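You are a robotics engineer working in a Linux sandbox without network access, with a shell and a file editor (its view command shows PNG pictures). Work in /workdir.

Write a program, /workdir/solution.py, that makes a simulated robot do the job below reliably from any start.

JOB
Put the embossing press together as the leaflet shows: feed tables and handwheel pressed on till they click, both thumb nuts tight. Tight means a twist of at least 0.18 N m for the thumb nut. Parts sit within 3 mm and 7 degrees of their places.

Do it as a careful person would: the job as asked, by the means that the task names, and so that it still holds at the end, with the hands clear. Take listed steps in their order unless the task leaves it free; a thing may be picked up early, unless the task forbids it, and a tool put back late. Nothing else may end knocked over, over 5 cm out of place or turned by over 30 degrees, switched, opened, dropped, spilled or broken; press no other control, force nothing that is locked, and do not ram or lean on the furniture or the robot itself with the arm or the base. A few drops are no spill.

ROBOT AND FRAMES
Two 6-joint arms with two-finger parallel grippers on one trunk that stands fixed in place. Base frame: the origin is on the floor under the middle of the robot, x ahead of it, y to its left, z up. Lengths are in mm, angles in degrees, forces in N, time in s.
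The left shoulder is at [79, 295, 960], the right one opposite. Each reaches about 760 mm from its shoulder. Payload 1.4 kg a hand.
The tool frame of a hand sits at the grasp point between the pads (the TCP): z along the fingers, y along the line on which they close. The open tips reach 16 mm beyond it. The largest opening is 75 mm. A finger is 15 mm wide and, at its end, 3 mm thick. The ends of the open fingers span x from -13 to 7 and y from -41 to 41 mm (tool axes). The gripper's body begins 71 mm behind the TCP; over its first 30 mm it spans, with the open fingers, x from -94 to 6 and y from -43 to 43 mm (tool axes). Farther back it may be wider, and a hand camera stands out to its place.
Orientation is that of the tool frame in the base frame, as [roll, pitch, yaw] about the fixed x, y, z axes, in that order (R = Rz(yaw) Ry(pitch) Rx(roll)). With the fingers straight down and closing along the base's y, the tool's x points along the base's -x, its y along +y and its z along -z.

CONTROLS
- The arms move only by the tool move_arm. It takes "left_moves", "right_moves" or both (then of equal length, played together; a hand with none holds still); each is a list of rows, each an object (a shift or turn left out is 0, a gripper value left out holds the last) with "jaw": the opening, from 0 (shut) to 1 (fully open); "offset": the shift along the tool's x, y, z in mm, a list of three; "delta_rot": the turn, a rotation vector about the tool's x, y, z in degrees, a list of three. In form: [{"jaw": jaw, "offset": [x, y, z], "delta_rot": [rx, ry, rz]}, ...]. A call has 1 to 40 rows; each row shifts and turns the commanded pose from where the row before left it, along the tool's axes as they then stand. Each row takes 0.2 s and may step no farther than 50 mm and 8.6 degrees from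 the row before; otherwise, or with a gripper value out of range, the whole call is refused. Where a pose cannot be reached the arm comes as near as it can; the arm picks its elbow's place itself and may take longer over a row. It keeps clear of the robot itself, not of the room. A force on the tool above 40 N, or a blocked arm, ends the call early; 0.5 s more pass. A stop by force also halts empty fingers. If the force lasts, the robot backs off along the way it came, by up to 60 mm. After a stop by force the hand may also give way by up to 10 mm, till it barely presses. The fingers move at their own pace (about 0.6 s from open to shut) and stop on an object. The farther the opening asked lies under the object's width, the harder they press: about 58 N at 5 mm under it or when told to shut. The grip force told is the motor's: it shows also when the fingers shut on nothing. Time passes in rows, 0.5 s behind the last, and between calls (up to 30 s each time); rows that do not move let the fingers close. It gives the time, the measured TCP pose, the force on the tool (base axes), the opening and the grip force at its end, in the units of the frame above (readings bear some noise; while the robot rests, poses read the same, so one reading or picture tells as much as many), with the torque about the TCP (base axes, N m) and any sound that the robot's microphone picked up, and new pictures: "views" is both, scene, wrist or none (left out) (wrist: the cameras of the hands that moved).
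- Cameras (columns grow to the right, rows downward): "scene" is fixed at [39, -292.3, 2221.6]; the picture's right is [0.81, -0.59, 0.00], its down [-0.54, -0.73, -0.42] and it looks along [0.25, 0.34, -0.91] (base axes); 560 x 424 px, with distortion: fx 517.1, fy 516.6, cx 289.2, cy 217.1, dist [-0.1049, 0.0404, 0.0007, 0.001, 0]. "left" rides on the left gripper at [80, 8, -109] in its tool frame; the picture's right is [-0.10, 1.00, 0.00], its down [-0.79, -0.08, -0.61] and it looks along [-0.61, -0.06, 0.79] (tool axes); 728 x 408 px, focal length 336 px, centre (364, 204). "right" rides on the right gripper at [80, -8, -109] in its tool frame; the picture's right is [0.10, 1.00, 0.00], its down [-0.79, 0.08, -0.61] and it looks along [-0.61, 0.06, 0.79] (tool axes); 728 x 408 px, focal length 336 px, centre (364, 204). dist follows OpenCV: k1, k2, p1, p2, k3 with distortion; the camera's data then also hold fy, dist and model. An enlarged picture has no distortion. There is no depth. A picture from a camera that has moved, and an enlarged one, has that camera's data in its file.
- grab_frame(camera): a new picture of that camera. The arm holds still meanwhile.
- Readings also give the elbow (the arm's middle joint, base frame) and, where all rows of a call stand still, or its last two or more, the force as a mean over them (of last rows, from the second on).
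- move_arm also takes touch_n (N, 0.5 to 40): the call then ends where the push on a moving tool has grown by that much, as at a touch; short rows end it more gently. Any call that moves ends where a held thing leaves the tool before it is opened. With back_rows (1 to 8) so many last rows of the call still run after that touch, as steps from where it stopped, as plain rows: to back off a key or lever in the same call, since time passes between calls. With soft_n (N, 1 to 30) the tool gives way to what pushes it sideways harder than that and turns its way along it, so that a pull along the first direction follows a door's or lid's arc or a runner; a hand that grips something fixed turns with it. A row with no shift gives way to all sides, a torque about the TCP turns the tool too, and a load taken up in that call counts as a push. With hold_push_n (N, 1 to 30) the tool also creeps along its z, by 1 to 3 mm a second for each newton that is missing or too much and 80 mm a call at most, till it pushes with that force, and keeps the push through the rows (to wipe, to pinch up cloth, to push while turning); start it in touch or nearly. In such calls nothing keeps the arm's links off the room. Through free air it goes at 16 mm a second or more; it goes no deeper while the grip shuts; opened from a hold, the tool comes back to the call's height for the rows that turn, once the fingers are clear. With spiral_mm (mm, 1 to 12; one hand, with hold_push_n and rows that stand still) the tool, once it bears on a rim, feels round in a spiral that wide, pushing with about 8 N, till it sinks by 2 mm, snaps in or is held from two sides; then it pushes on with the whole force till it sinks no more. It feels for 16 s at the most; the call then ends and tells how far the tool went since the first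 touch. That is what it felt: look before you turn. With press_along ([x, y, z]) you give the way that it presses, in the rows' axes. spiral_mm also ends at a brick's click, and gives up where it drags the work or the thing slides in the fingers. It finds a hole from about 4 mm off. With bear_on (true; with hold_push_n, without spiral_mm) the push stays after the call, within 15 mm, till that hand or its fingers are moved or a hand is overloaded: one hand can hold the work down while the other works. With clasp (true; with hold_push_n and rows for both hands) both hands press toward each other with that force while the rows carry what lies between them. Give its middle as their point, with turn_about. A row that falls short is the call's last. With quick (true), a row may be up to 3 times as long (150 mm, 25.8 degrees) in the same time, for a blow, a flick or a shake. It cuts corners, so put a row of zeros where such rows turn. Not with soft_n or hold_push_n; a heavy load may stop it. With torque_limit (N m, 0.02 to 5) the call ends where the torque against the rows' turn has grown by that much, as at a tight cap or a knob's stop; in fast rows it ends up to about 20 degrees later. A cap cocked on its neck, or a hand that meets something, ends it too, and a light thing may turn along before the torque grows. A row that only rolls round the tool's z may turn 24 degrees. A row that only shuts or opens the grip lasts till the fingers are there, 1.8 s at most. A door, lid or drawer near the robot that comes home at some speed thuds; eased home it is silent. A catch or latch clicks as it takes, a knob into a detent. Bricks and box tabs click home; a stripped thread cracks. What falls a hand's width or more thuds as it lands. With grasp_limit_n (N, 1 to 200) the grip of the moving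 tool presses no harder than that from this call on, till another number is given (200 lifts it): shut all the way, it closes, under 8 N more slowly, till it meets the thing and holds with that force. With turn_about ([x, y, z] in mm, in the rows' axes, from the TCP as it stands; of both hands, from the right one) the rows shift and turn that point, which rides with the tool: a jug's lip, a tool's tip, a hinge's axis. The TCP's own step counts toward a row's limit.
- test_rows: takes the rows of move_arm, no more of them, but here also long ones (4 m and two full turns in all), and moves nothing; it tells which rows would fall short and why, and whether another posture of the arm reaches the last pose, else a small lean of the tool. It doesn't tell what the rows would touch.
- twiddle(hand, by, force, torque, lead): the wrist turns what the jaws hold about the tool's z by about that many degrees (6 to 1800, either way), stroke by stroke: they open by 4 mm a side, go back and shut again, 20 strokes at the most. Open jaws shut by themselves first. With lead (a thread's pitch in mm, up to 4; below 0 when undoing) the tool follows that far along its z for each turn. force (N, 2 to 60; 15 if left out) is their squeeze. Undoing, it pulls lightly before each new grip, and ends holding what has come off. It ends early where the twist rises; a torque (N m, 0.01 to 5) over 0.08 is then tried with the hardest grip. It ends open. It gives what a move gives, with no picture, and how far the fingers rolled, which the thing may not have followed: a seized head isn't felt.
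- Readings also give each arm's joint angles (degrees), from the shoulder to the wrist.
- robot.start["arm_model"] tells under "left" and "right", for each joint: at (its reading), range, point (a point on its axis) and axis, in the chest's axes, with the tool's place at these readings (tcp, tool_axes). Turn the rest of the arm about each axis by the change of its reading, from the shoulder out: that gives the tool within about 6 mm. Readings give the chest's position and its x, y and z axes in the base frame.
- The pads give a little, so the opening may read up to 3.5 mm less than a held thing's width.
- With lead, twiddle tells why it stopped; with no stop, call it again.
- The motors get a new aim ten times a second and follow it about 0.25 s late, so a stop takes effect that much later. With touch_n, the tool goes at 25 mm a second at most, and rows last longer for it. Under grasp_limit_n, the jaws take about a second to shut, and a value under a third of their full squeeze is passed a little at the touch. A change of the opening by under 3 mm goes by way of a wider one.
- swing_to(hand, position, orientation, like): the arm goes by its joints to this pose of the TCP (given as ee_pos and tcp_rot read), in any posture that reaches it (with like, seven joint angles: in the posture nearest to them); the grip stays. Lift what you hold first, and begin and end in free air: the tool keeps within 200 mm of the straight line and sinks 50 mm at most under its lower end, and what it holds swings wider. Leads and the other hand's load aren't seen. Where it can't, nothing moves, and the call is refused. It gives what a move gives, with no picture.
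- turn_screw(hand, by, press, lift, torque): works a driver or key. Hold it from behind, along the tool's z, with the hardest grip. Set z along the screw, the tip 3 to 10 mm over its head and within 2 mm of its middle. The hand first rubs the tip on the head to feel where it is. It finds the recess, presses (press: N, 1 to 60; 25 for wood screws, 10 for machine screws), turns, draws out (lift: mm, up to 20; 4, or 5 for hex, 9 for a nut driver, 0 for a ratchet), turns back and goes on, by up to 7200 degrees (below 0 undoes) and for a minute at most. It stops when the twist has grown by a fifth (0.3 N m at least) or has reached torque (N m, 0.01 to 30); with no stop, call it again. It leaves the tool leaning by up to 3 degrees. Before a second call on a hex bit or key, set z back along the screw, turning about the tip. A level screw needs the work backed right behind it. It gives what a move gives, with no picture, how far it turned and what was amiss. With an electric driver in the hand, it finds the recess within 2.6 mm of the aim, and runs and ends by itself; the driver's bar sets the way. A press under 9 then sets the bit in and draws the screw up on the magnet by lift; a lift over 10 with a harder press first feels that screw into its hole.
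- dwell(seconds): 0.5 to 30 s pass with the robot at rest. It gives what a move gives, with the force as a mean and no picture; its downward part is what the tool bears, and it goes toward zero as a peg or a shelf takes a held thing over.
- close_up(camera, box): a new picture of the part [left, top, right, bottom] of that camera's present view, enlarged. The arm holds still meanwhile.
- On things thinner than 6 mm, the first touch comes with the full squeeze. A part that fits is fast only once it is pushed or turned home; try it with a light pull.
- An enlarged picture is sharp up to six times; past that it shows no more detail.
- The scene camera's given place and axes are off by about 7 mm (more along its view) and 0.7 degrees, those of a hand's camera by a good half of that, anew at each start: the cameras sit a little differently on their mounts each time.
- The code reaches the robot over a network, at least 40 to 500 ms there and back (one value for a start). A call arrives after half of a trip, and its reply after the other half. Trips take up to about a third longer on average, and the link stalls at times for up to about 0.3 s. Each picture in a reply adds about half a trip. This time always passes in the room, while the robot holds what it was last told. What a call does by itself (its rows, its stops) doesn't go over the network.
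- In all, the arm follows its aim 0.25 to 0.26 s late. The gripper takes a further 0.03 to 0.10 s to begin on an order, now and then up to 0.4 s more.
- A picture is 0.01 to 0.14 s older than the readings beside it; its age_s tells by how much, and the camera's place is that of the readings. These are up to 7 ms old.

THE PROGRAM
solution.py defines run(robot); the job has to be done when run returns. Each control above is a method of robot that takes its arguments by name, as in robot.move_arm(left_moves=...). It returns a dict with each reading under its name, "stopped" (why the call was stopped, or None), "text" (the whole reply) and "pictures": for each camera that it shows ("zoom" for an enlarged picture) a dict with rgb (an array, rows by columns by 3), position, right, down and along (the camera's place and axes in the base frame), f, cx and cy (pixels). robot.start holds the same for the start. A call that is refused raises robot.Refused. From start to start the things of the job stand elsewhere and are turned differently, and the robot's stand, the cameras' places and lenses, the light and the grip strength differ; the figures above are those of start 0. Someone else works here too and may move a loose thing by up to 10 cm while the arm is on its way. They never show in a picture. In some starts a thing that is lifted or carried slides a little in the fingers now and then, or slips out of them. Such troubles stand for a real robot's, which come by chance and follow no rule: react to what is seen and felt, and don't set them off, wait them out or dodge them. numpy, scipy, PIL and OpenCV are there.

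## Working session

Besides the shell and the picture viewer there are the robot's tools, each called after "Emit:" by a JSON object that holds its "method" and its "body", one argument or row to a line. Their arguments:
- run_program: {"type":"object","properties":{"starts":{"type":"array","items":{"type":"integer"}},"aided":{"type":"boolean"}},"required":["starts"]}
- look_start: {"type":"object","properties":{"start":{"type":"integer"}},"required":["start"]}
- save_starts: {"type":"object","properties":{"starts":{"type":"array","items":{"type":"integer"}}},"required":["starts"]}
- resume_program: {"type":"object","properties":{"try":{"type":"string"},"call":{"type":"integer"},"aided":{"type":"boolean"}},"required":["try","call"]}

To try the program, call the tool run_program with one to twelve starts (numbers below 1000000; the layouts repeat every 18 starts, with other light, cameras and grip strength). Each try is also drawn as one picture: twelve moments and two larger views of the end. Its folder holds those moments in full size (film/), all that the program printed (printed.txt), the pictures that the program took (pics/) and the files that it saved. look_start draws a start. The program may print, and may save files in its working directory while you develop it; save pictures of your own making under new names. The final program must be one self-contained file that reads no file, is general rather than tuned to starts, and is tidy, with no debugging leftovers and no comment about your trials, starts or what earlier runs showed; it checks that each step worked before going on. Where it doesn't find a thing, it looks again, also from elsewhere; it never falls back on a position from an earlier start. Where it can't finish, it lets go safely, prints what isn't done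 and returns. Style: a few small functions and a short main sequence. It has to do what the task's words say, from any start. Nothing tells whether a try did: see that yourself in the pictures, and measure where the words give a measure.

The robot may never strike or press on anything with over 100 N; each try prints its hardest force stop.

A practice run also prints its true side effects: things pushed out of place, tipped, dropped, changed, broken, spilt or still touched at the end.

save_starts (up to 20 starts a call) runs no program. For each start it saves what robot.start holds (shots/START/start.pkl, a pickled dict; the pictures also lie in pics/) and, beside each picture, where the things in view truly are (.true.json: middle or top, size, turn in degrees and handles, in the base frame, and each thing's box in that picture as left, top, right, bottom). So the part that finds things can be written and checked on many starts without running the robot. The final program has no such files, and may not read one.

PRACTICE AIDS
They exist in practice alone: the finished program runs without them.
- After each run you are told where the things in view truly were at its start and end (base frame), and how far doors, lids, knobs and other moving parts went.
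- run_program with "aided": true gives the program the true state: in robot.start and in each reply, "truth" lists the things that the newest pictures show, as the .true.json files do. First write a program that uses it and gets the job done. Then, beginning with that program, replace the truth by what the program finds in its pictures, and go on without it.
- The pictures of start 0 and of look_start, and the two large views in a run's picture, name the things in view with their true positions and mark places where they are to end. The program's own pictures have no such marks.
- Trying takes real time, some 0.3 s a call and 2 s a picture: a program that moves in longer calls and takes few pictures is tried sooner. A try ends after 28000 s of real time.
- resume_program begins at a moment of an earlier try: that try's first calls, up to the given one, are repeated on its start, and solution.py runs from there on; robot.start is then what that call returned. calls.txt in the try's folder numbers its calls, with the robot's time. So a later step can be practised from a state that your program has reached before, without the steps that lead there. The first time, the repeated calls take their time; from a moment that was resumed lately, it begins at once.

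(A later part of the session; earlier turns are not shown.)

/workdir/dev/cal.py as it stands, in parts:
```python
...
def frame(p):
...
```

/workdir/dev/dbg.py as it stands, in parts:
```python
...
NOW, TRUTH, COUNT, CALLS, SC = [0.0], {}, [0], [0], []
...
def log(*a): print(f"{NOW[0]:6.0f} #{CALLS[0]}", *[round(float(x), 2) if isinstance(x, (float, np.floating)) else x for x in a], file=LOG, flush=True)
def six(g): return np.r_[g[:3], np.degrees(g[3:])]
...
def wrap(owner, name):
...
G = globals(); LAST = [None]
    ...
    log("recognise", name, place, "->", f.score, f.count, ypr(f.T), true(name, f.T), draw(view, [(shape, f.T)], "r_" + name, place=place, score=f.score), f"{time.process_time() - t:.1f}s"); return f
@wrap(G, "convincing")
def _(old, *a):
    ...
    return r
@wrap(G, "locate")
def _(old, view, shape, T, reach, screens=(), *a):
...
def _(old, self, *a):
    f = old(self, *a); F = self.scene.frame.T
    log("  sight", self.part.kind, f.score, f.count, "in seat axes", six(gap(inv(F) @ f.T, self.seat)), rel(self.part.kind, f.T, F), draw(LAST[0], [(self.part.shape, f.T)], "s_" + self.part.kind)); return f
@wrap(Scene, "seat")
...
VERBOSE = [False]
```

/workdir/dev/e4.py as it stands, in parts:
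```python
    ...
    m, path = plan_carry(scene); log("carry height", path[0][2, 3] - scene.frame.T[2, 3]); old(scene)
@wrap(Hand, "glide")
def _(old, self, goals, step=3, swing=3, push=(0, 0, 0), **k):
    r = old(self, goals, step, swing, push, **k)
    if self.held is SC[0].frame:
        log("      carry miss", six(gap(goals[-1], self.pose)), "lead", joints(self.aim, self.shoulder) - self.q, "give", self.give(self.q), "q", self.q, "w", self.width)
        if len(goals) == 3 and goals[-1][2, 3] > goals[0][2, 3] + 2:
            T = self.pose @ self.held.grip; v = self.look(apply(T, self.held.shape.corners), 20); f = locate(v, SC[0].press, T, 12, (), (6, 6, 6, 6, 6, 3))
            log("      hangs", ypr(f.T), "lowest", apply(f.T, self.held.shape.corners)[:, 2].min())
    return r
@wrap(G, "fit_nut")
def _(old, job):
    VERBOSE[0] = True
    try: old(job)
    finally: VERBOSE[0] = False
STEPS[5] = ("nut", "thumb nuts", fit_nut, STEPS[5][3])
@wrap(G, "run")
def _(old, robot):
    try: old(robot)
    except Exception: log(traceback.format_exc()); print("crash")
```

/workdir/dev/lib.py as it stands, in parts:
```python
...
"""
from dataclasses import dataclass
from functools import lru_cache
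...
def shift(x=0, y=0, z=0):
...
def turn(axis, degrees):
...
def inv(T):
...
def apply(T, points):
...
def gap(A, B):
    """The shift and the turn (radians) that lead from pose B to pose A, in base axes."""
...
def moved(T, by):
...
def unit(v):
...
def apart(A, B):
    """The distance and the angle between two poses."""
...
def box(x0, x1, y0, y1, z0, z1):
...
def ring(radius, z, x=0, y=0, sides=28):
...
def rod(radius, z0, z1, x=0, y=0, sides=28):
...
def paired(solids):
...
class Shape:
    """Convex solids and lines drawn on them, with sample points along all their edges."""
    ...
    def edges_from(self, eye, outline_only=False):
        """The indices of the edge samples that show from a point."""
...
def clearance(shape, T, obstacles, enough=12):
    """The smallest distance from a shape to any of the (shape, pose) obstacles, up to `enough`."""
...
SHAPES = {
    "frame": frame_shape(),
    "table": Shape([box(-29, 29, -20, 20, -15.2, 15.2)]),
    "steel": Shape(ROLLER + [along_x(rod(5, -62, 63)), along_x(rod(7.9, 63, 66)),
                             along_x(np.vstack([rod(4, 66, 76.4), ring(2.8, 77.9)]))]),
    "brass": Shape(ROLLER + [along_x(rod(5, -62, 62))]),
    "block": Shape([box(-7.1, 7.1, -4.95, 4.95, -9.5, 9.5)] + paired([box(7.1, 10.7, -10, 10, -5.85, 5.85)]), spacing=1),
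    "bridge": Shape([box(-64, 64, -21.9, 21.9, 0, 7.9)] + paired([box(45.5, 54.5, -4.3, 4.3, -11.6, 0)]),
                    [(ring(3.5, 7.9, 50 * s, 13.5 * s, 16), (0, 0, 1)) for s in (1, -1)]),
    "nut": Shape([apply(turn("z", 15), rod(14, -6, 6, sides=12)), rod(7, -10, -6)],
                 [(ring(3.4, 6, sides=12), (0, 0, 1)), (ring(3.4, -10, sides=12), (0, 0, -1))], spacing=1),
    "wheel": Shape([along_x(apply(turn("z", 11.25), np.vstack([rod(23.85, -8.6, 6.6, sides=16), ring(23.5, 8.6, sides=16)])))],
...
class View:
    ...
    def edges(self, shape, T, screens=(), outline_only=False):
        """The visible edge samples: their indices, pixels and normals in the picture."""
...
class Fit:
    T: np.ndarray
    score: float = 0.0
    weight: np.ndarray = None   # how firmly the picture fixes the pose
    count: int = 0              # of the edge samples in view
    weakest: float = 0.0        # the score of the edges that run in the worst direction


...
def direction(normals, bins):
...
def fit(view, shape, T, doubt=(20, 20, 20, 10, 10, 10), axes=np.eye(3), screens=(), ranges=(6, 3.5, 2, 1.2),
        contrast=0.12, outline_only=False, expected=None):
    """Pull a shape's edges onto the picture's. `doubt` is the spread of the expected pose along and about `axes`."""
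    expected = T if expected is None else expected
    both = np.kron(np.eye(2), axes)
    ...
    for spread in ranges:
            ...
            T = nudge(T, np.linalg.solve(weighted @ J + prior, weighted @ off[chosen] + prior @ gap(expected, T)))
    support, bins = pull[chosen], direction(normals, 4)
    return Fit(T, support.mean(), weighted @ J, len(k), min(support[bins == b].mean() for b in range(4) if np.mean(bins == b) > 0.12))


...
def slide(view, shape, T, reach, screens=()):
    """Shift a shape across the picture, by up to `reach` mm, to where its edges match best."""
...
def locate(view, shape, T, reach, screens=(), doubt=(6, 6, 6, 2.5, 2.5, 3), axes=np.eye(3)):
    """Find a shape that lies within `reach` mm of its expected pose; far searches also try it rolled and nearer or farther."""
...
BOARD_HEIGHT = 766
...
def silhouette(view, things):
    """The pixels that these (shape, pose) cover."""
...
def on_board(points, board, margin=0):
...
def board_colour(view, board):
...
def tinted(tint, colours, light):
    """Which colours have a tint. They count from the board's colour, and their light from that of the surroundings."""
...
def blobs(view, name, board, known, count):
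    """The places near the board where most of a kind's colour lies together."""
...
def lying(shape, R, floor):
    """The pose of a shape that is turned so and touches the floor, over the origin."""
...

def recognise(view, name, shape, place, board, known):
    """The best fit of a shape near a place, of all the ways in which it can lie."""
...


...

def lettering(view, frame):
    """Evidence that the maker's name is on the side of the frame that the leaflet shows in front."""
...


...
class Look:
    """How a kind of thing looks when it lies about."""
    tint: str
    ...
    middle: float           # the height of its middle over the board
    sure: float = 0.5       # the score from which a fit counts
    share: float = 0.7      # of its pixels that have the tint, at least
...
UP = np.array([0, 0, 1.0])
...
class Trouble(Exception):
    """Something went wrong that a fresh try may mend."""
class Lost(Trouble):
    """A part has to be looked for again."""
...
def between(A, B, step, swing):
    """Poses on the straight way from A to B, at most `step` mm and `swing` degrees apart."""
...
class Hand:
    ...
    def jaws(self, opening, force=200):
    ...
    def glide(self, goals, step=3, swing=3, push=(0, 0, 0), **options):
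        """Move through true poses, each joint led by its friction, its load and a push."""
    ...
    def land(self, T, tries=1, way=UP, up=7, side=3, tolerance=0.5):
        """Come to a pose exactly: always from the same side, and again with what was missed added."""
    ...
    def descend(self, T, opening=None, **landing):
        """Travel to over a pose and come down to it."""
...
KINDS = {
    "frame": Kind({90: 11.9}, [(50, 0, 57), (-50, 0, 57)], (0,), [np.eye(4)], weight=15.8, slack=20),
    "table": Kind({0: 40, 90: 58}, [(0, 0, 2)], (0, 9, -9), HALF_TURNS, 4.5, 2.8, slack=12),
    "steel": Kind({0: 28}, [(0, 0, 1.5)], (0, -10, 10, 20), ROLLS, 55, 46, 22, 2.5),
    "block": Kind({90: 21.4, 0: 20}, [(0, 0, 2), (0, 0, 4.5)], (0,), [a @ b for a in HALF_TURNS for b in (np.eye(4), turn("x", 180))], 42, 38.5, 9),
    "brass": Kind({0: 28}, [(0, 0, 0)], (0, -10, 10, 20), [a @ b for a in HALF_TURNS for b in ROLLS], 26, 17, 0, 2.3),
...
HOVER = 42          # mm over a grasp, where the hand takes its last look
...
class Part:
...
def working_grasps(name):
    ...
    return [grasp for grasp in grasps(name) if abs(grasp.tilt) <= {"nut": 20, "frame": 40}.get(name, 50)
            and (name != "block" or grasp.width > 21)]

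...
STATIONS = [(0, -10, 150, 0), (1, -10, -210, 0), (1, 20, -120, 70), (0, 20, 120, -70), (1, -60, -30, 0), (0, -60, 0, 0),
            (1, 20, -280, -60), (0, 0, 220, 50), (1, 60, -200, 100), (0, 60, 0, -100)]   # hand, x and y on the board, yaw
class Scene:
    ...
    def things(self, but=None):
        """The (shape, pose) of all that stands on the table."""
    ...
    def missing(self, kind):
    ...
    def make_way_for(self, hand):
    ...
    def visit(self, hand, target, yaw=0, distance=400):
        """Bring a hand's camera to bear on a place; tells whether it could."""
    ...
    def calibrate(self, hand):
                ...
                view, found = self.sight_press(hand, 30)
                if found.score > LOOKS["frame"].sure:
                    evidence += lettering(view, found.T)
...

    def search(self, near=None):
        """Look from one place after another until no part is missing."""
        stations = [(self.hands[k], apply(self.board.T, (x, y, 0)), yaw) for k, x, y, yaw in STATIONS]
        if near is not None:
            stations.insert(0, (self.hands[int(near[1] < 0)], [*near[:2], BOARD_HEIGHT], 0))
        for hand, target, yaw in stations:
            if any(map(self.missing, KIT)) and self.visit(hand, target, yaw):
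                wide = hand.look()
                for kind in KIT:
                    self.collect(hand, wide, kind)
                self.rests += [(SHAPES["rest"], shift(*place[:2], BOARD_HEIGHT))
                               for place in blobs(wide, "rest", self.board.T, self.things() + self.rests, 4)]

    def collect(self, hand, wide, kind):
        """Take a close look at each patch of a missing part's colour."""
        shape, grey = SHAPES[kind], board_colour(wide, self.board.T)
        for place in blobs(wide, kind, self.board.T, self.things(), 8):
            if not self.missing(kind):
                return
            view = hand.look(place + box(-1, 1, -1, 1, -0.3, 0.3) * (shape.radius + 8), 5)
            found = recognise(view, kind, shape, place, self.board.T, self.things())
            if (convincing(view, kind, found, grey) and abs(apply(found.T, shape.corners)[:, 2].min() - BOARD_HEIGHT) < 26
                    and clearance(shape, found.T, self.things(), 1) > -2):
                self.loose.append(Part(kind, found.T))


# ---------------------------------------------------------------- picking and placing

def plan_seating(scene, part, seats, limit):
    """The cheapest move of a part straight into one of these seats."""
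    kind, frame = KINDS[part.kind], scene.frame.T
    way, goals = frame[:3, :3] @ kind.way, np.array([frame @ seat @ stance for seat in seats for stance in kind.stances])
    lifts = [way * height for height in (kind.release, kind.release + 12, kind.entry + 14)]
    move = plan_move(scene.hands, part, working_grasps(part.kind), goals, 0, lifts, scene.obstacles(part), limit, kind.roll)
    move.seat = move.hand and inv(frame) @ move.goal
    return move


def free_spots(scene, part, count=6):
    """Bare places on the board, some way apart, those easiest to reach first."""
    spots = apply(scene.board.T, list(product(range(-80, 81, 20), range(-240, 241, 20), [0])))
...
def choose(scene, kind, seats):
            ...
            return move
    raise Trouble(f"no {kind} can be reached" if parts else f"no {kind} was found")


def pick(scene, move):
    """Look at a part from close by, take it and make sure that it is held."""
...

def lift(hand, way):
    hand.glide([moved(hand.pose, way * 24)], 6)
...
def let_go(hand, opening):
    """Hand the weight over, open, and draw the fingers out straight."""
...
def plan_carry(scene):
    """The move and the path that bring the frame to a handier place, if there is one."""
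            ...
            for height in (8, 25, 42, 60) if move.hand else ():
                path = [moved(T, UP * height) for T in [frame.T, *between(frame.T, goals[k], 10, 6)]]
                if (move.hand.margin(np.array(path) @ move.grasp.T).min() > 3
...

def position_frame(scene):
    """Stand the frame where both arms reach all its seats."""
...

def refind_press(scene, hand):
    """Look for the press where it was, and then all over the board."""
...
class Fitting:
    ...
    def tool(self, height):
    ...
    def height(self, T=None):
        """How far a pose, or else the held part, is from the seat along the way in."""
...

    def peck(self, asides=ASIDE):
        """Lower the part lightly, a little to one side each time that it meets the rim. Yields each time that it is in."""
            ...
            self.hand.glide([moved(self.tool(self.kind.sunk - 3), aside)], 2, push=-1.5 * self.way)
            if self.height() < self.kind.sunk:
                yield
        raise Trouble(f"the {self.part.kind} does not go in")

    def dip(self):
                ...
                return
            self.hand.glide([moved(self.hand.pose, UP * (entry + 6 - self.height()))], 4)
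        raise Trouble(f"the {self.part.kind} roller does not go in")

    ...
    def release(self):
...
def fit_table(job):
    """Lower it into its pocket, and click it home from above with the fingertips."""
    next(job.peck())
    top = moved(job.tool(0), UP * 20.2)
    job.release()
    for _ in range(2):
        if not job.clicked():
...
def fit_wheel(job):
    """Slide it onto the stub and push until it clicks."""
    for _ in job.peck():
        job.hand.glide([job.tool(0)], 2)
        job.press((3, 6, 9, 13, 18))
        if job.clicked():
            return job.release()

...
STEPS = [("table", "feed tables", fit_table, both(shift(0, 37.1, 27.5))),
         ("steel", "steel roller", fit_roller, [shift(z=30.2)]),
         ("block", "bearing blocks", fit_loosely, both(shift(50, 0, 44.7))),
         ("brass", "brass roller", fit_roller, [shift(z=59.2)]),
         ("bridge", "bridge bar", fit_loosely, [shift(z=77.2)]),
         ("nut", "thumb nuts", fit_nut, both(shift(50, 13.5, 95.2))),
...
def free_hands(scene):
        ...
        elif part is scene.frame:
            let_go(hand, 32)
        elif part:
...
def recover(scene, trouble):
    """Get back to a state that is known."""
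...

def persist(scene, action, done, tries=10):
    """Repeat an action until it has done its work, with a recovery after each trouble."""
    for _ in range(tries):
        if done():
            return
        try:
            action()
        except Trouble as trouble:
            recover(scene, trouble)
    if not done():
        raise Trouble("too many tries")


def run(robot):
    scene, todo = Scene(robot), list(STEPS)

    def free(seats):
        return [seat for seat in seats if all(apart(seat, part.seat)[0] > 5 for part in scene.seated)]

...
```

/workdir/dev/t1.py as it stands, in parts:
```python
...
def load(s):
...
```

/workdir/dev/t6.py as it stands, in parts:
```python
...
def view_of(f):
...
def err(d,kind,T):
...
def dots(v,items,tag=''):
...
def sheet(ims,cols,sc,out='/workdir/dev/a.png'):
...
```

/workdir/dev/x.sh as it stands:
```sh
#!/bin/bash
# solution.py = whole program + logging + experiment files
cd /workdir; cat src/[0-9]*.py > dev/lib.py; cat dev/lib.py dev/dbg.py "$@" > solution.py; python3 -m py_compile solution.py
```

```bash
cd /workdir/dev && python3 - <<'E'
from t6 import *
for s in (0,2,5,7,12,16):
    fs=sorted(glob.glob(f'/workdir/runs/016_start{s}/o*.pkl')); d=pickle.load(open(fs[-1],'rb'))
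    print(s,[(t['centre'][2],t['size'],t['foot_top_z']) for k in('frame','table','steel') for t in d['truth'][k]])
d=pickle.load(open('/workdir/runs/016_start5/o010_wide.pkl','rb')); print([(k,t['centre'][2],t['size'],t['foot_top_z']) for k in d['truth'] for t in d['truth'][k]])
E
grep -h "sight table\|sight steel" ../runs/016_start*/log.txt | cut -c1-150; cd ../runs/016_start12; grep "sight table" log.txt | cut -c1-20,130-; python3 ../../dev/m.py /workdir/dev/a.png 2 1 o106_l_frame.jpg o107_l_frame.jpg
```

```text
0 [(814.0, [124.0, 132.0, 97.0], [766.0, 863.0]), (797.0, [58.0, 40.0, 31.0], [781.0, 812.0]), (797.0, [58.0, 40.0, 31.0], [781.0, 812.0]), (798.0, [28.0, 28.0, 140.0], [781.0, 814.0])]
2 [(814.0, [124.0, 132.0, 97.0], [766.0, 863.0]), (796.0, [58.0, 40.0, 31.0], [780.0, 811.0]), (796.0, [58.0, 40.0, 31.0], [780.0, 811.0]), (798.0, [28.0, 28.0, 140.0], [782.0, 814.0])]
5 [(814.0, [124.0, 132.0, 97.0], [766.0, 863.0]), (796.0, [58.0, 40.0, 31.0], [780.0, 811.0]), (796.0, [58.0, 40.0, 31.0], [780.0, 811.0]), (798.0, [28.0, 28.0, 140.0], [781.0, 814.0])]
7 [(814.0, [124.0, 132.0, 97.0], [766.0, 863.0]), (797.0, [58.0, 40.0, 31.0], [781.0, 812.0]), (796.0, [58.0, 40.0, 31.0], [780.0, 811.0]), (798.0, [28.0, 28.0, 140.0], [781.0, 814.0])]
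12 [(814.0, [124.0, 132.0, 97.0], [766.0, 863.0]), (796.0, [58.0, 40.0, 31.0], [780.0, 811.0]), (796.0, [58.0, 40.0, 31.0], [780.0, 811.0]), (798.0, [28.0, 28.0, 140.0], [781.0, 814.0])]
16 [(814.0, [124.0, 132.0, 97.0], [766.0, 863.0]), (797.0, [58.0, 40.0, 31.0], [781.0, 812.0]), (797.0, [58.0, 40.0, 31.0], [781.0, 812.0]), (798.0, [28.0, 28.0, 140.0], [781.0, 814.0])]
[('frame', 814.0, [124.0, 132.0, 97.0], [766.0, 863.0]), ('steel', 780.0, [28.0, 28.0, 140.0], [766.0, 794.0]), ('brass', 780.0, [28.0, 28.0, 124.0], [765.0, 794.0]), ('block', 769.0, [21.0, 20.0, 19.0], [760.0, 779.0]), ('block', 775.0, [21.0, 20.0, 19.0], [766.0, 785.0]), ('bridge', 778.0, [128.0, 44.0, 20.0], [768.0, 788.0]), ('table', 781.0, [58.0, 40.0, 31.0], [766.0, 797.0]), ('table', 780.0, [58.0, 40.0, 31.0], [760.0, 800.0]), ('nut', 768.0, [28.0, 27.0, 16.0], [760.0, 776.0]), ('nut', 774.0, [28.0, 27.0, 16.0], [766.0, 782.0]), ('wheel', 790.0, [48.0, 48.0, 18.0], [765.0, 815.0]), ('board', 765.0, [570.0, 220.0, 11.0], [760.0, 771.0])]
   345 #233   sight table 0.77 128 in seat axes [-0.8  0.1  0.9  0.3 -0.5 -0.4] relerr[-0.1  0.6 -1.6] o117_s_table
   529 #370   sight table 0.8 166 in seat axes [-0.1  0.1 -0.4  0.1  0.2  0.1] relerr[ 0.6  0.3 -3.1] o182_s_table
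   593 #411   sight steel 0.81 190 in seat axes [-1.9  0.4  1.5  0.2  0.7  0.1] relerr[-1.5 -1.3 -0.4] o191_s_steel
   375 #187   sight table 0.83 166 in seat axes [-0.1  0.2 -0.5  0.2  0.2 -0.1] relerr[-0.3  0.3 -3.4] o100_s_table
   622 #304   sight table 0.86 132 in seat axes [-0.4 -0.   0.4  0.2 -0.3 -0.3] relerr[-0.8 -0.4 -2.2] o115_s_table
   675 #331   sight steel 0.81 182 in seat axes [-2.   0.5  1.8  0.1  0.6  0.3] relerr[-1.4 -0.9 -0.2] o122_s_steel
   140 #105   sight table 0.8 167 in seat axes [ 0.  -0.3 -1.2 -0.2 -0.1 -0.1] relerr[-0.7 -1.2 -3.6] o045_s_table
   188 #134   sight table 0.74 166 in seat axes [ 0.   0.5 -1.  -0.4 -0.3  0.1] relerr[ 0.3  0.1 -3.4] o051_s_table
   226 #158   sight steel 0.75 191 in seat axes [-0.9  0.3  0.9  0.   0.6 -0. ] relerr[-1.7 -1.4 -1.1] o057_s_steel
   245 #135   sight table 0.9 132 in seat axes [-0.1  0.2  0.   0.1 -0.  -0.5] relerr[-1.3 -0.2 -2.7] o047_s_table
   287 #160   sight table 0.9 148 in seat axes [-0.1 -0.1  0.3 -0.3  0.1  0.3] relerr[-0.   0.1 -2.4] o052_s_table
   333 #186   sight steel 0.8 150 in seat axes [-2.   0.4  1.4  0.2  0.5 -0.1] relerr[-2.8  0.  -0.6] o058_s_steel
   141 #91   sight table 0.86 167 in seat axes [ 0.1 -0.2 -0.2 -0.5 -0.1 -0.2] relerr[ 0.4 -0.1 -2.5] o040_s_table
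   203 #125   sight table 0.85 166 in seat axes [ 0.2 -0.3  0.1 -1.1 -0.  -0.3] relerr[ 1.3  0.3 -2.6] o046_s_table
   268 #157   sight steel 0.75 248 in seat axes [ 0.6  0.4  2.2 -0.2 -1.1 -0.1] relerr[1.5 1.6 0.5] o053_s_steel
   163 #98   sight table 0.83 166 in seat axes [-0.1  0.1  0.   0.4  0.3  0.2] relerr[-0.6 -0.3 -2.7] o033_s_table
   210 #127   sight table 0.91 167 in seat axes [-0.  -0.4 -0.7 -0.4  0.3  0.1] relerr[-0.5 -0.6 -3. ] o039_s_table
   260 #160   sight steel 0.85 185 in seat axes [-1.9  0.4  2.2  0.1  0.4  0.1] relerr[-3.7 -1.   0.1] o047_s_steel
   375 #187   sight 
   622 #304   sight 
```

View /workdir/dev/a.png

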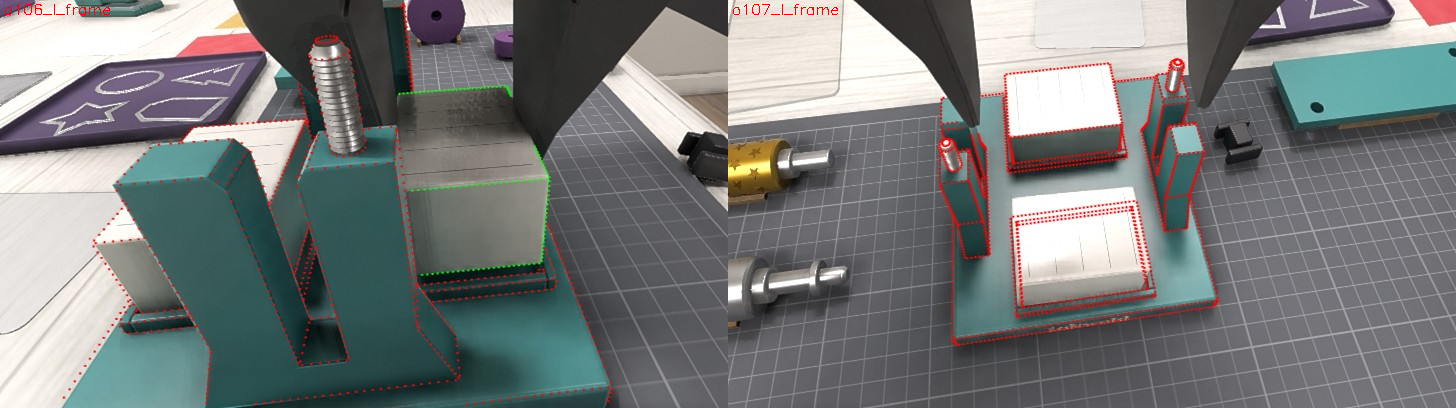

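```bash
cd /workdir && cp -r src dev/src_016 && cat > dev/ed.py <<'E'
import glob
def sub(a,b,n=1):
    hits=[f for f in sorted(glob.glob('/workdir/src/*.py')) if a in open(f).read()]
    assert len(hits)==1 and open(hits[0]).read().count(a)==n,(a[:80],hits)
    s=open(hits[0]).read(); open(hits[0],'w').write(s.replace(a,b))
def cut(a,z,b):
    """replace from a up to (not including) z"""
    hits=[f for f in sorted(glob.glob('/workdir/src/*.py')) if a in open(f).read()]
    assert len(hits)==1,(a,hits); s=open(hits[0]).read(); assert s.count(a)==1,a
    i=s.index(a); j=s.index(z,i+1) if z else len(s); open(hits[0],'w').write(s[:i]+b+s[j:])
E
cd dev && python3 - <<'E'
from ed import *
sub('''Shape([box(-7.1, 7.1, -4.95, 4.95, -9.5, 9.5)] + paired([box(7.1, 10.7, -10, 10, -5.85, 5.85)]), spacing=1)''',
    '''Shape([box(-6.9, 6.9, -4.6, 4.6, -9.15, 9.15)] + paired([box(6.9, 10.4, -9.65, 9.65, -5.5, 5.5)]), spacing=1)''')
sub('''rod(14, -6, 6, sides=12)), rod(7, -10, -6)],
                 [(ring(3.4, 6, sides=12), (0, 0, 1)), (ring(3.4, -10, sides=12), (0, 0, -1))]''','''rod(13.85, -5.85, 5.85, sides=12)), rod(6.9, -10, -5.85)],
                 [(ring(3.4, 5.85, sides=12), (0, 0, 1)), (ring(3.4, -10, sides=12), (0, 0, -1))]''')
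sub('''    weakest: float = 0.0        # the score of the edges that run in the worst direction
''','')
sub('''    support, bins = pull[chosen], direction(normals, 4)
    return Fit(T, support.mean(), weighted @ J, len(k), min(support[bins == b].mean() for b in range(4) if np.mean(bins == b) > 0.12))
''','''    return Fit(T, pull[chosen].mean(), weighted @ J, len(k))
''')
sub('{90: 21.4, 0: 20}','{90: 21, 0: 20}'); sub('grasp.width > 21)','grasp.width > 20)')
cut('def recognise(','def lettering','''def floor_gap(shape, T, board):
    """How far a shape hangs over the board or the table; below zero it is sunk in."""
    corners = apply(T, shape.corners)
    return (corners[:, 2] - board[2, 3] + 6 * ~on_board(corners, board)).min()


def raised_along_sight(view, T, by):
    sight = T[:3, 3] - view.eye[:3, 3]
    return moved(T, sight * by / sight[2])


def merit(view, shape, found, screens):
    """A fit's score, weighed by how clearly the colour steps across its outline, all round and where it is weakest."""
    _, u, normals = view.edges(shape, found.T, screens, outline_only=True)
    if len(u) < 12:
        return 0

    def step(image, pixels):
        sides = cv2.remap(image, np.float32([u + pixels * normals, u - pixels * normals]), None, cv2.INTER_NEAREST,
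                          borderMode=cv2.BORDER_REPLICATE)
        return np.linalg.norm((1.0 * sides[0] - sides[1]).reshape(len(u), -1), axis=1)

    width = max(2.5, view.f / 260)
    outer = step(silhouette(view, [(shape, found.T)]), width) > 0
    contrast = np.minimum(step(view.image, width), step(view.image, 0.6 * width))[outer] ** 2
    support, bins = contrast / (contrast + 0.2 ** 2), direction(normals[outer], 4)
    parts = [support[bins == b].mean() for b in set(bins) if np.mean(bins == b) > 0.12]
    return found.score * (support.mean() + min(parts)) / 2 if parts else 0


def recognise(view, name, shape, place, board, known):
    """The best fit of a shape near a place, of all the ways in which it can lie."""
    eye, look, slid = view.eye[:3, 3], LOOKS[name], []
    floor = board[2, 3] - (0 if on_board(place, board, 15) else 6)
    for rest, period in look.rests:
        for yaw in np.arange(0, period, 10 if shape.radius > 60 else 15):
            T = lying(shape, turn("z", yaw) @ rest, floor)
            middle = apply(T, shape.middle)
            T = moved(T, place + (eye - place) * (middle - place)[2] / (eye - place)[2] - middle)
            slid.append(slide(view, shape, T, look.size / 2, known))
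    fits = [fit(view, shape, start.T, (12, 12, 12, 9, 9, 9), screens=known, ranges=(9, 6, 3.5, 2, 1.2))
            for start in sorted(slid, key=lambda found: -found.score)[:12]]
    return max(fits, key=lambda found: merit(view, shape, found, known))


def belief(view, name, found, known, grey):
    """From 1 up, a fit is as clear as a good one of its kind, mostly in sight and filled with its kind's colour."""
    shape, look = SHAPES[name], LOOKS[name]
    colours = view.image[silhouette(view, [(shape, found.T)]) > silhouette(view, view.screens)] - grey
    if not found.count or not len(colours):
        return 0
    seen = found.count / len(shape.edges_from(apply(inv(found.T), view.eye[:3, 3])))
    share = tinted(look.tint, colours, colours.mean(1)).mean()
    return merit(view, shape, found, known) / look.clear * min(1, seen / 0.85) ** 2 * min(1, share / look.share)


''')
cut('    sure: float = 0.5 ',None,'''    clear: float = 0.5      # the merit of a good fit
    share: float = 0.8      # of its pixels that have the tint
    rests: tuple = ()       # the ways it can lie, each with the turn after which it looks the same


LEVEL = np.eye(4)
SURE = 0.45     # the score from which a fit near the expected pose counts
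LOOKS = {
    "frame": Look("teal", 110, 25, rests=[(LEVEL, 180)]),
    "bridge": Look("teal", 60, 15, 0.65, 0.8, [(LEVEL, 180)]),
    "wheel": Look("purple", 45, 24, 0.5, 0.9, [(LEVEL, 360)]),
    "nut": Look("purple", 28, 9, 0.42, 0.85, [(LEVEL, 30), (turn("x", 31), 360)]),
    "brass": Look("yellow", 45, 14, 0.4, 0.5, [(LEVEL, 180)]),
    "steel": Look("pale", 50, 14, 0.36, 0.35, [(LEVEL, 360)]),
    "table": Look("pale", 50, 15, 0.48, 0.65, [(LEVEL, 180), (turn("x", 10), 360), (turn("y", 9), 360)]),
    "block": Look("black", 24, 9, 0.42, 0.45, [(LEVEL, 180), (turn("x", 30), 360), (turn("y", 40), 360), (turn("y", 90), 180),
                                               (turn("x", 90), 180)]),
    "rest": Look("yellow", 45, 10),
}
''')
import re
for f in glob.glob('/workdir/src/*.py'):
    s=open(f).read(); s=s.replace('LOOKS["frame"].sure','SURE + 0.05'); open(f,'w').write(s)
cut('    def search(self',None,'''    def search(self, near=None):
        """Look from one place after another until no part is missing, and again from close by where there is doubt."""
        stations, checked = [(self.hands[k], apply(self.board.T, (x, y, 0)), yaw) for k, x, y, yaw in STATIONS], []
        if near is not None:
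            stations.insert(0, (self.hands[int(near[1] < 0)], [*near[:2], BOARD_HEIGHT], 0))
        for k, (hand, target, yaw) in enumerate(stations):
            if not any(map(self.missing, KIT)) or not self.visit(hand, target, yaw):
                continue
            wide = hand.look()
            doubts = [(*self.examine(hand, wide, kind, place, 1), kind)
                      for kind in KIT for place in blobs(wide, kind, self.board.T, self.things(), 8) if self.missing(kind)]
            self.rests += [(SHAPES["rest"], shift(*place[:2], BOARD_HEIGHT))
                           for place in blobs(wide, "rest", self.board.T, self.things() + self.rests, 4)]
            for trust, place, kind in sorted(doubts, key=lambda doubt: -doubt[0]):
                new = all(kind != other or np.linalg.norm(place - there) > 30 for other, there in checked)
                if k and 0.45 < trust < 1 and new and self.missing(kind):
                    checked.append((kind, place))
                    self.look_closer(kind, place)

    def look_closer(self, kind, place):
        hands = self.hands[::1 if place[1] > 0 else -1]
        for hand, yaw in product(hands, (0, -70)):
            if self.visit(hand, place, yaw * hand.sign, 290):
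                trust, place = self.examine(hand, hand.look(), kind, place, 0.8)
                if not 0.5 < trust < 0.8 or yaw:
                    return

    def examine(self, hand, wide, kind, place, enough):
        """Look at a place enlarged, and take note of a part that is clearly there. Gives the trust in it and its place."""
        shape, known = SHAPES[kind], self.things() + [(SHAPES["trunk"], LEVEL)]
        view = hand.look(place + box(-1, 1, -1, 1, -0.3, 0.3) * (shape.radius + 10), 5)
        found = recognise(view, kind, shape, place, self.board.T, known)
        hanging = floor_gap(shape, found.T, self.board.T)
        T = raised_along_sight(view, found.T, -hanging)
        if abs(hanging) > 22 or clearance(shape, T, self.things(), 1) < -3:
            return 0, place
        trust = belief(view, kind, found, known, board_colour(wide, self.board.T))
        if trust >= enough:
            self.loose.append(Part(kind, T))
        return trust, apply(T, shape.middle)
''')
sub('''    raise Trouble(f"no {kind} can be reached" if parts else f"no {kind} was found")''',
'''    raise Lost(parts[0], f"no {kind} can be reached") if parts else Trouble(f"no {kind} was found")''')
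cut('def pick(','def lift','''def look_before_picking(scene, move):
    """Measure from close by where a part lies. Small parts may prove to lie on another side than it seemed."""
    part, known = move.part, scene.things(move.part)
    view = move.hand.look(apply(move.start, part.shape.corners), 35)
    found = locate(view, part.shape, move.start, 18, known, (10, 10, 8, 5, 5, 8))
    if part.shape.radius < 25:
        other = recognise(view, part.kind, part.shape, found.T[:3, 3], scene.board.T, known)
        if merit(view, part.shape, other, known) > 1.12 * merit(view, part.shape, found, known):
            found = other
    if found.score < SURE or merit(view, part.shape, found, known) < 0.5 * LOOKS[part.kind].clear:
        raise Lost(part, f"the {part.kind} is not where it was")
    part.T = min((found.T @ stance for stance in KINDS[part.kind].stances[:4 * (part.kind == "block") or 1]),
                 key=lambda T: apart(T, move.start)[1])
    distance, degrees = apart(part.T, move.start)
    if distance > 17 or degrees > 14:
        part.T = raised_along_sight(view, part.T, max(0, -floor_gap(part.shape, part.T, scene.board.T)))
        raise Trouble(f"the {part.kind} lies otherwise than it seemed")


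def pick(scene, move):
    """Take a part and make sure that it is held."""
    hand, part, grasp = move.hand, move.part, move.grasp
    across = (move.start @ grasp.take)[:3, 1]
    way = unit(UP - across * across[2])
    scene.make_way_for(hand)
    hand.descend(moved(move.start @ grasp.take, way * HOVER), grasp.opening)
    look_before_picking(scene, move)
    hand.land(part.T @ grasp.take, 2, way, up=10, side=1, tolerance=2)
    hand.jaws(0)
    if not -3.5 < hand.width - grasp.width < 2:
        hand.jaws(grasp.opening)
        raise Lost(part, f"the fingers missed the {part.kind}")
    part.grip, hand.held = inv(grasp.T), part
    part.grip[[0, 2], 3] = (inv(hand.pose) @ part.T)[[0, 2], 3]
    return way


''')
cut('def position_frame','def refind_press','''def set_frame_down(scene, hand):
    """Lower the frame onto the board where it hangs, and let go. The arm stalls when the board takes the weight."""
    T = hand.pose @ scene.frame.grip
    with suppress(Trouble):
        hand.glide([moved(hand.pose, UP * min(0, scene.board.T[2, 3] - 1.5 - T[2, 3]))], 5)
    let_go(hand, hand.width + KINDS["frame"].slack)


def position_frame(scene):
    """Stand the frame where both arms reach all its seats."""
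    move, path = plan_carry(scene)
    if move:
        hand = move.hand
        pick(scene, move)
        tools = [T @ inv(scene.frame.grip) for T in path]
        tools[0] = moved(hand.pose, path[0][:3, 3] - move.start[:3, 3])
        with suppress(Trouble):
            hand.glide([hand.pose, hand.pose, tools[0], *tools, moved(tools[-1], move.goal[:3, 3] - path[-1][:3, 3])], 12, 7)
        set_frame_down(scene, hand)
        refind_press(scene, hand)


''')
sub('between(frame.T, goals[k], 10, 6)','between(frame.T, goals[k], 11, 6)')
sub('from dataclasses import','from contextlib import suppress\nfrom dataclasses import')
sub('''            if self.height() < self.kind.sunk:
                yield
''','''            if self.height() < self.kind.sunk:
                yield
            self.back_out(self.kind.entry + 3)
''')
sub('''            self.hand.glide([moved(self.hand.pose, UP * (entry + 6 - self.height()))], 4)
''','''            self.back_out(entry + 6)
''')
sub('''    def peck(self''','''    def back_out(self, height):
        self.hand.glide([moved(self.hand.pose, self.way * max(0, height - self.height()))], 4)

    def peck(self''')
sub('''    next(job.peck())
    job.hand.glide([job.tool(job.kind.release)], 4)
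    job.release()
''','''    for _ in job.peck():
        job.hand.glide([job.tool(job.kind.release)], 4)
        if job.height() < job.kind.release + 4:
            return job.release()
''')
sub('''            let_go(hand, 32)''','''            set_frame_down(scene, hand)''')
cut('def persist','def run','''def persist(scene, action, done, tries=10):
    """Repeat an action until it has done its work, with a recovery after each trouble."""
    trouble = None
    for _ in range(tries):
        try:
            if trouble:
                recover(scene, trouble)
            trouble = None
            if not done():
                action()
            if done():
                return
        except Trouble as error:
            trouble = error
    raise trouble or Trouble("too many tries")


''')
E
cd /workdir; cat src/[0-9]*.py > dev/lib.py; cat > dev/b8.py <<'E'
"""re-run recognise + belief on saved search views"""
from t6 import *
import collections
out=collections.defaultdict(list)
for f in sorted(glob.glob(f'/workdir/runs/{sys.argv[1]}/o*.pkl')):
    if 'wide' in f: w,dw=view_of(f)
    elif '_r_' in f and 'frame' not in f:
        v,d=view_of(f); kind=f.split('_')[-1][:-4]; sh=SHAPES[kind]
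        if d['score']<0.38: continue
        K=known(d)+[(SHAPES['trunk'],LEVEL)]; F=recognise(v,kind,sh,d['place'],d['board'],K); g=floor_gap(sh,F.T,d['board']); T=raised_along_sight(v,F.T,-g)
        b=belief(v,kind,F,K,board_colour(w,d['board']))*(abs(g)<22); good=abs(err(d,kind,T)[:2]).max()<26
        if good or b>0.4: out[kind,good].append((b,f.split('start')[1].replace('/o',':')[:6].rstrip('_'),g))
for k in sorted(out): print(k,' '.join(f'{b:.2f}'+(f'({n})' if (b<0.8 if k[1] else b>0.6) else '') for b,n,g in sorted(out[k])),'| gap',np.median([g for _,_,g in out[k]]).round())
E
cd dev; (python3 b8.py '015_*' > /tmp/a.txt &  python3 b8.py '016_*' > /tmp/b.txt; wait); cat /tmp/a.txt /tmp/b.txt
```

```text
('block', np.False_) 0.41 0.43 0.44 0.45 | gap -3.0
('block', np.True_) 0.71(1:024) 0.85 1.03 1.09 1.11 1.17 1.24 1.26 1.32 1.36 1.40 1.59 1.66 1.68 | gap -1.0
('brass', np.True_) 1.10 1.11 1.17 1.18 1.26 1.26 1.29 1.45 1.56 1.58 | gap -0.0
('bridge', np.False_) 1.14(8:032) 1.24(0:010) | gap -11.0
('bridge', np.True_) 0.58(2:010) 0.98 1.04 1.25 1.26 1.28 1.29 1.31 | gap -5.0
('nut', np.False_) 1.08(8:012) 1.37(0:013) | gap -7.0
('nut', np.True_) 0.40(4:013) 0.57(4:012) 0.66(1:030) 0.69(1:027) 0.98 1.00 1.05 1.14 1.20 1.25 1.27 1.28 1.32 1.39 1.44 1.45 1.53 1.64 1.70 | gap -1.0
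('steel', np.True_) 0.75(9:060) 1.01 1.09 1.10 1.24 1.27 1.31 1.32 1.32 1.38 1.43 | gap -1.0
('table', np.True_) 0.00(6:021) 0.12(0:022) 0.41(2:021) 0.77(7:022) 0.92 1.10 1.10 1.11 1.24 1.24 1.26 1.39 1.39 1.51 1.54 1.54 1.55 1.57 1.61 1.64 1.67 | gap -3.0
('wheel', np.False_) 1.35(8:011) | gap -7.0
('wheel', np.True_) 0.63(6:029) 1.20 1.28 1.32 1.32 1.32 1.35 1.36 1.38 | gap -1.0
('block', np.False_) 0.53 0.58 0.64(16:026) | gap 7.0
('block', np.True_) 0.83 0.86 0.87 0.97 1.17 1.19 1.21 1.27 1.41 1.53 1.57 | gap -3.0
('brass', np.False_) 1.41(16:014) | gap 1.0
('brass', np.True_) 1.13 1.15 1.15 1.18 1.35 | gap 1.0
('bridge', np.False_) 0.61(5:011) 0.82(0:010) | gap -0.0
('bridge', np.True_) 1.04 | gap 1.0
('nut', np.False_) 0.52 | gap 9.0
('nut', np.True_) 0.96 1.07 1.15 1.16 1.19 1.25 1.27 1.29 1.29 1.52 1.55 1.71 | gap -2.0
('steel', np.True_) 1.00 1.24 1.25 1.26 1.39 1.43 | gap -1.0
('table', np.False_) 0.41 0.42 0.46 0.57 | gap -4.0
('table', np.True_) 0.15(0:014) 0.17(0:167) 0.28(12:058) 0.43(12:020) 0.50(12:072) 0.51(12:075) 0.60(12:062) 0.71(0:173) 0.76(7:015) 0.90 0.99 1.23 1.24 1.29 1.39 1.47 1.53 1.54 1.57 1.62 1.68 | gap -1.0
('wheel', np.False_) 0.58 0.62(5:032) | gap 14.0
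('wheel', np.True_) 0.13(5:029) 0.73(12:034) 1.02 1.14 1.16 | gap 3.0
```

```bash
cd /workdir/dev && cat > b9.py <<'E'
from t6 import *
ims=[]
for a in sys.argv[1:]:
    r,n=a.split(':'); f=glob.glob(f'/workdir/runs/{r}/o{n}_r*.pkl')[0]; v,d=view_of(f); kind=f.split('_')[-1][:-4]; sh=SHAPES[kind]
    K=known(d)+[(SHAPES['trunk'],LEVEL)]; F=recognise(v,kind,sh,d['place'],d['board'],K)
    ims.append(dots(v,[(sh,F.T)],f"{a} s{F.score:.2f} m{merit(v,sh,F,K):.2f} g{floor_gap(sh,F.T,d['board']):.0f}"))
sheet(ims,4,0.5)
E
python3 b9.py 015_start6:021 015_start0:022 015_start2:021 015_start7:022 016_start0:014 016_start0:167 016_start12:058 016_start12:020 016_start12:072 016_start12:075 016_start0:173 016_start7:015 016_start5:029 016_start12:034 015_start4:013 015_start1:030
```

```text
(no output)
```

View /workdir/dev/a.png

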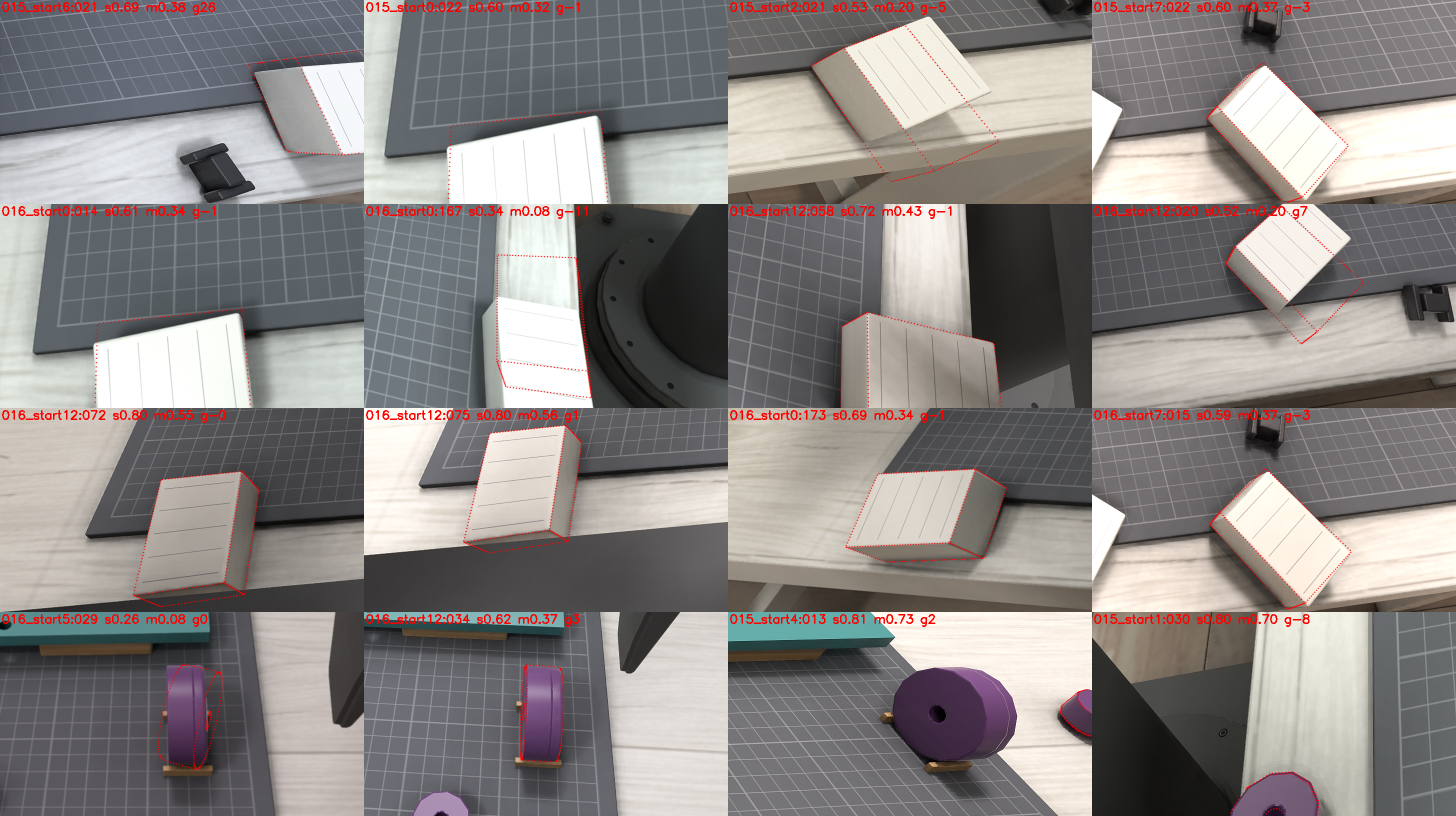

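```bash
cd /workdir/dev && python3 - <<'E'
from ed import *
sub('min(1, seen / 0.85) ** 2 *','min(1, seen / 0.9) *')
sub('0.45 < trust < 1 and','0.3 < trust < 1 and')
sub('not 0.5 < trust < 0.8 or','not 0.4 < trust < 0.8 or')
s=open('dbg.py').read()
i=s.index('@wrap(G, "convincing")'); j=s.index('@wrap(G, "locate")')
s=s[:i]+'''@wrap(G, "belief")
def _(old, *a):
    r = old(*a)
    if r > 0.25: log("   plausible", r)
    return r
@wrap(Scene, "look_closer")
def _(old, self, kind, place): log("CLOSER", kind, place); old(self, kind, place)
'''+s[j:]
s=s.replace('''log("  sight", self.part.kind, f.score, f.count,''','''log("  sight", self.part.kind, f.score, f.count, "merit", merit(LAST[0], self.part.shape, f, [(self.scene.press, F)]),''')
open('dbg.py','w').write(s)
open('e4.py','w').write('''
@wrap(Hand, "glide")
def _(old, self, goals, step=3, swing=3, push=(0, 0, 0), **k):
    r = old(self, goals, step, swing, push, **k)
    if self.held is SC[0].frame:
        log("      carry miss", six(gap(goals[-1], self.pose)), "lag", six(gap(self.aim, self.read)), "w", self.width)
    return r
@wrap(G, "fit_nut")
def _(old, job):
    VERBOSE[0] = True
    try: old(job)
    finally: VERBOSE[0] = False
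STEPS[5] = ("nut", "thumb nuts", fit_nut, STEPS[5][3])
@wrap(G, "run")
def _(old, robot):
    import builtins
    G["print"] = lambda *a: log("PRINT", *a) if a[0].startswith("Trouble") else builtins.print(*a)
    try: old(robot)
    except Exception: log(traceback.format_exc()); print("crash")
''')
E
cd /workdir; dev/x.sh dev/e4.py; cat > dev/sum.sh <<'E'
#!/bin/bash
# one line per start: events
for d in $(ls -d /workdir/runs/$1_start* | sort -V); do
python3 - $d <<'P'
import sys,re
out=[];t=0
for l in open(sys.argv[1]+'/log.txt'):
    m=re.match(r'\s*(\d+) #(\d+) (.*)',l)
    if not m:
        if 'Error' in l: out.append('CRASH '+l.strip()[:100])
        continue
    t,c,x=m.groups()
    if x.startswith('SEATED'): out.append(x[7:9].upper())
    elif x.startswith('PICK'):
        if 'STAGE' in x: out.append('>'+x[5:7])
    elif x.startswith('TROUBLE'): out.append(f'[#{c} '+re.sub(r'the |stopped in row \d+ \(\w+ hand\): |; .*','',x[8:].split(' | ')[0])[:48]+']')
    elif x.startswith('CLOSER'): out.append('?'+x[7:9])
    elif 'heard' in x and re.search('thud|crack|pop',x): out.append('!'+re.search('thud|crack|pop',x).group(0)+'#'+c)
print(sys.argv[1].split('start')[1],f'{t}s',' '.join(out))
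P
done
E
chmod +x dev/sum.sh
```

```text
(no output)
```

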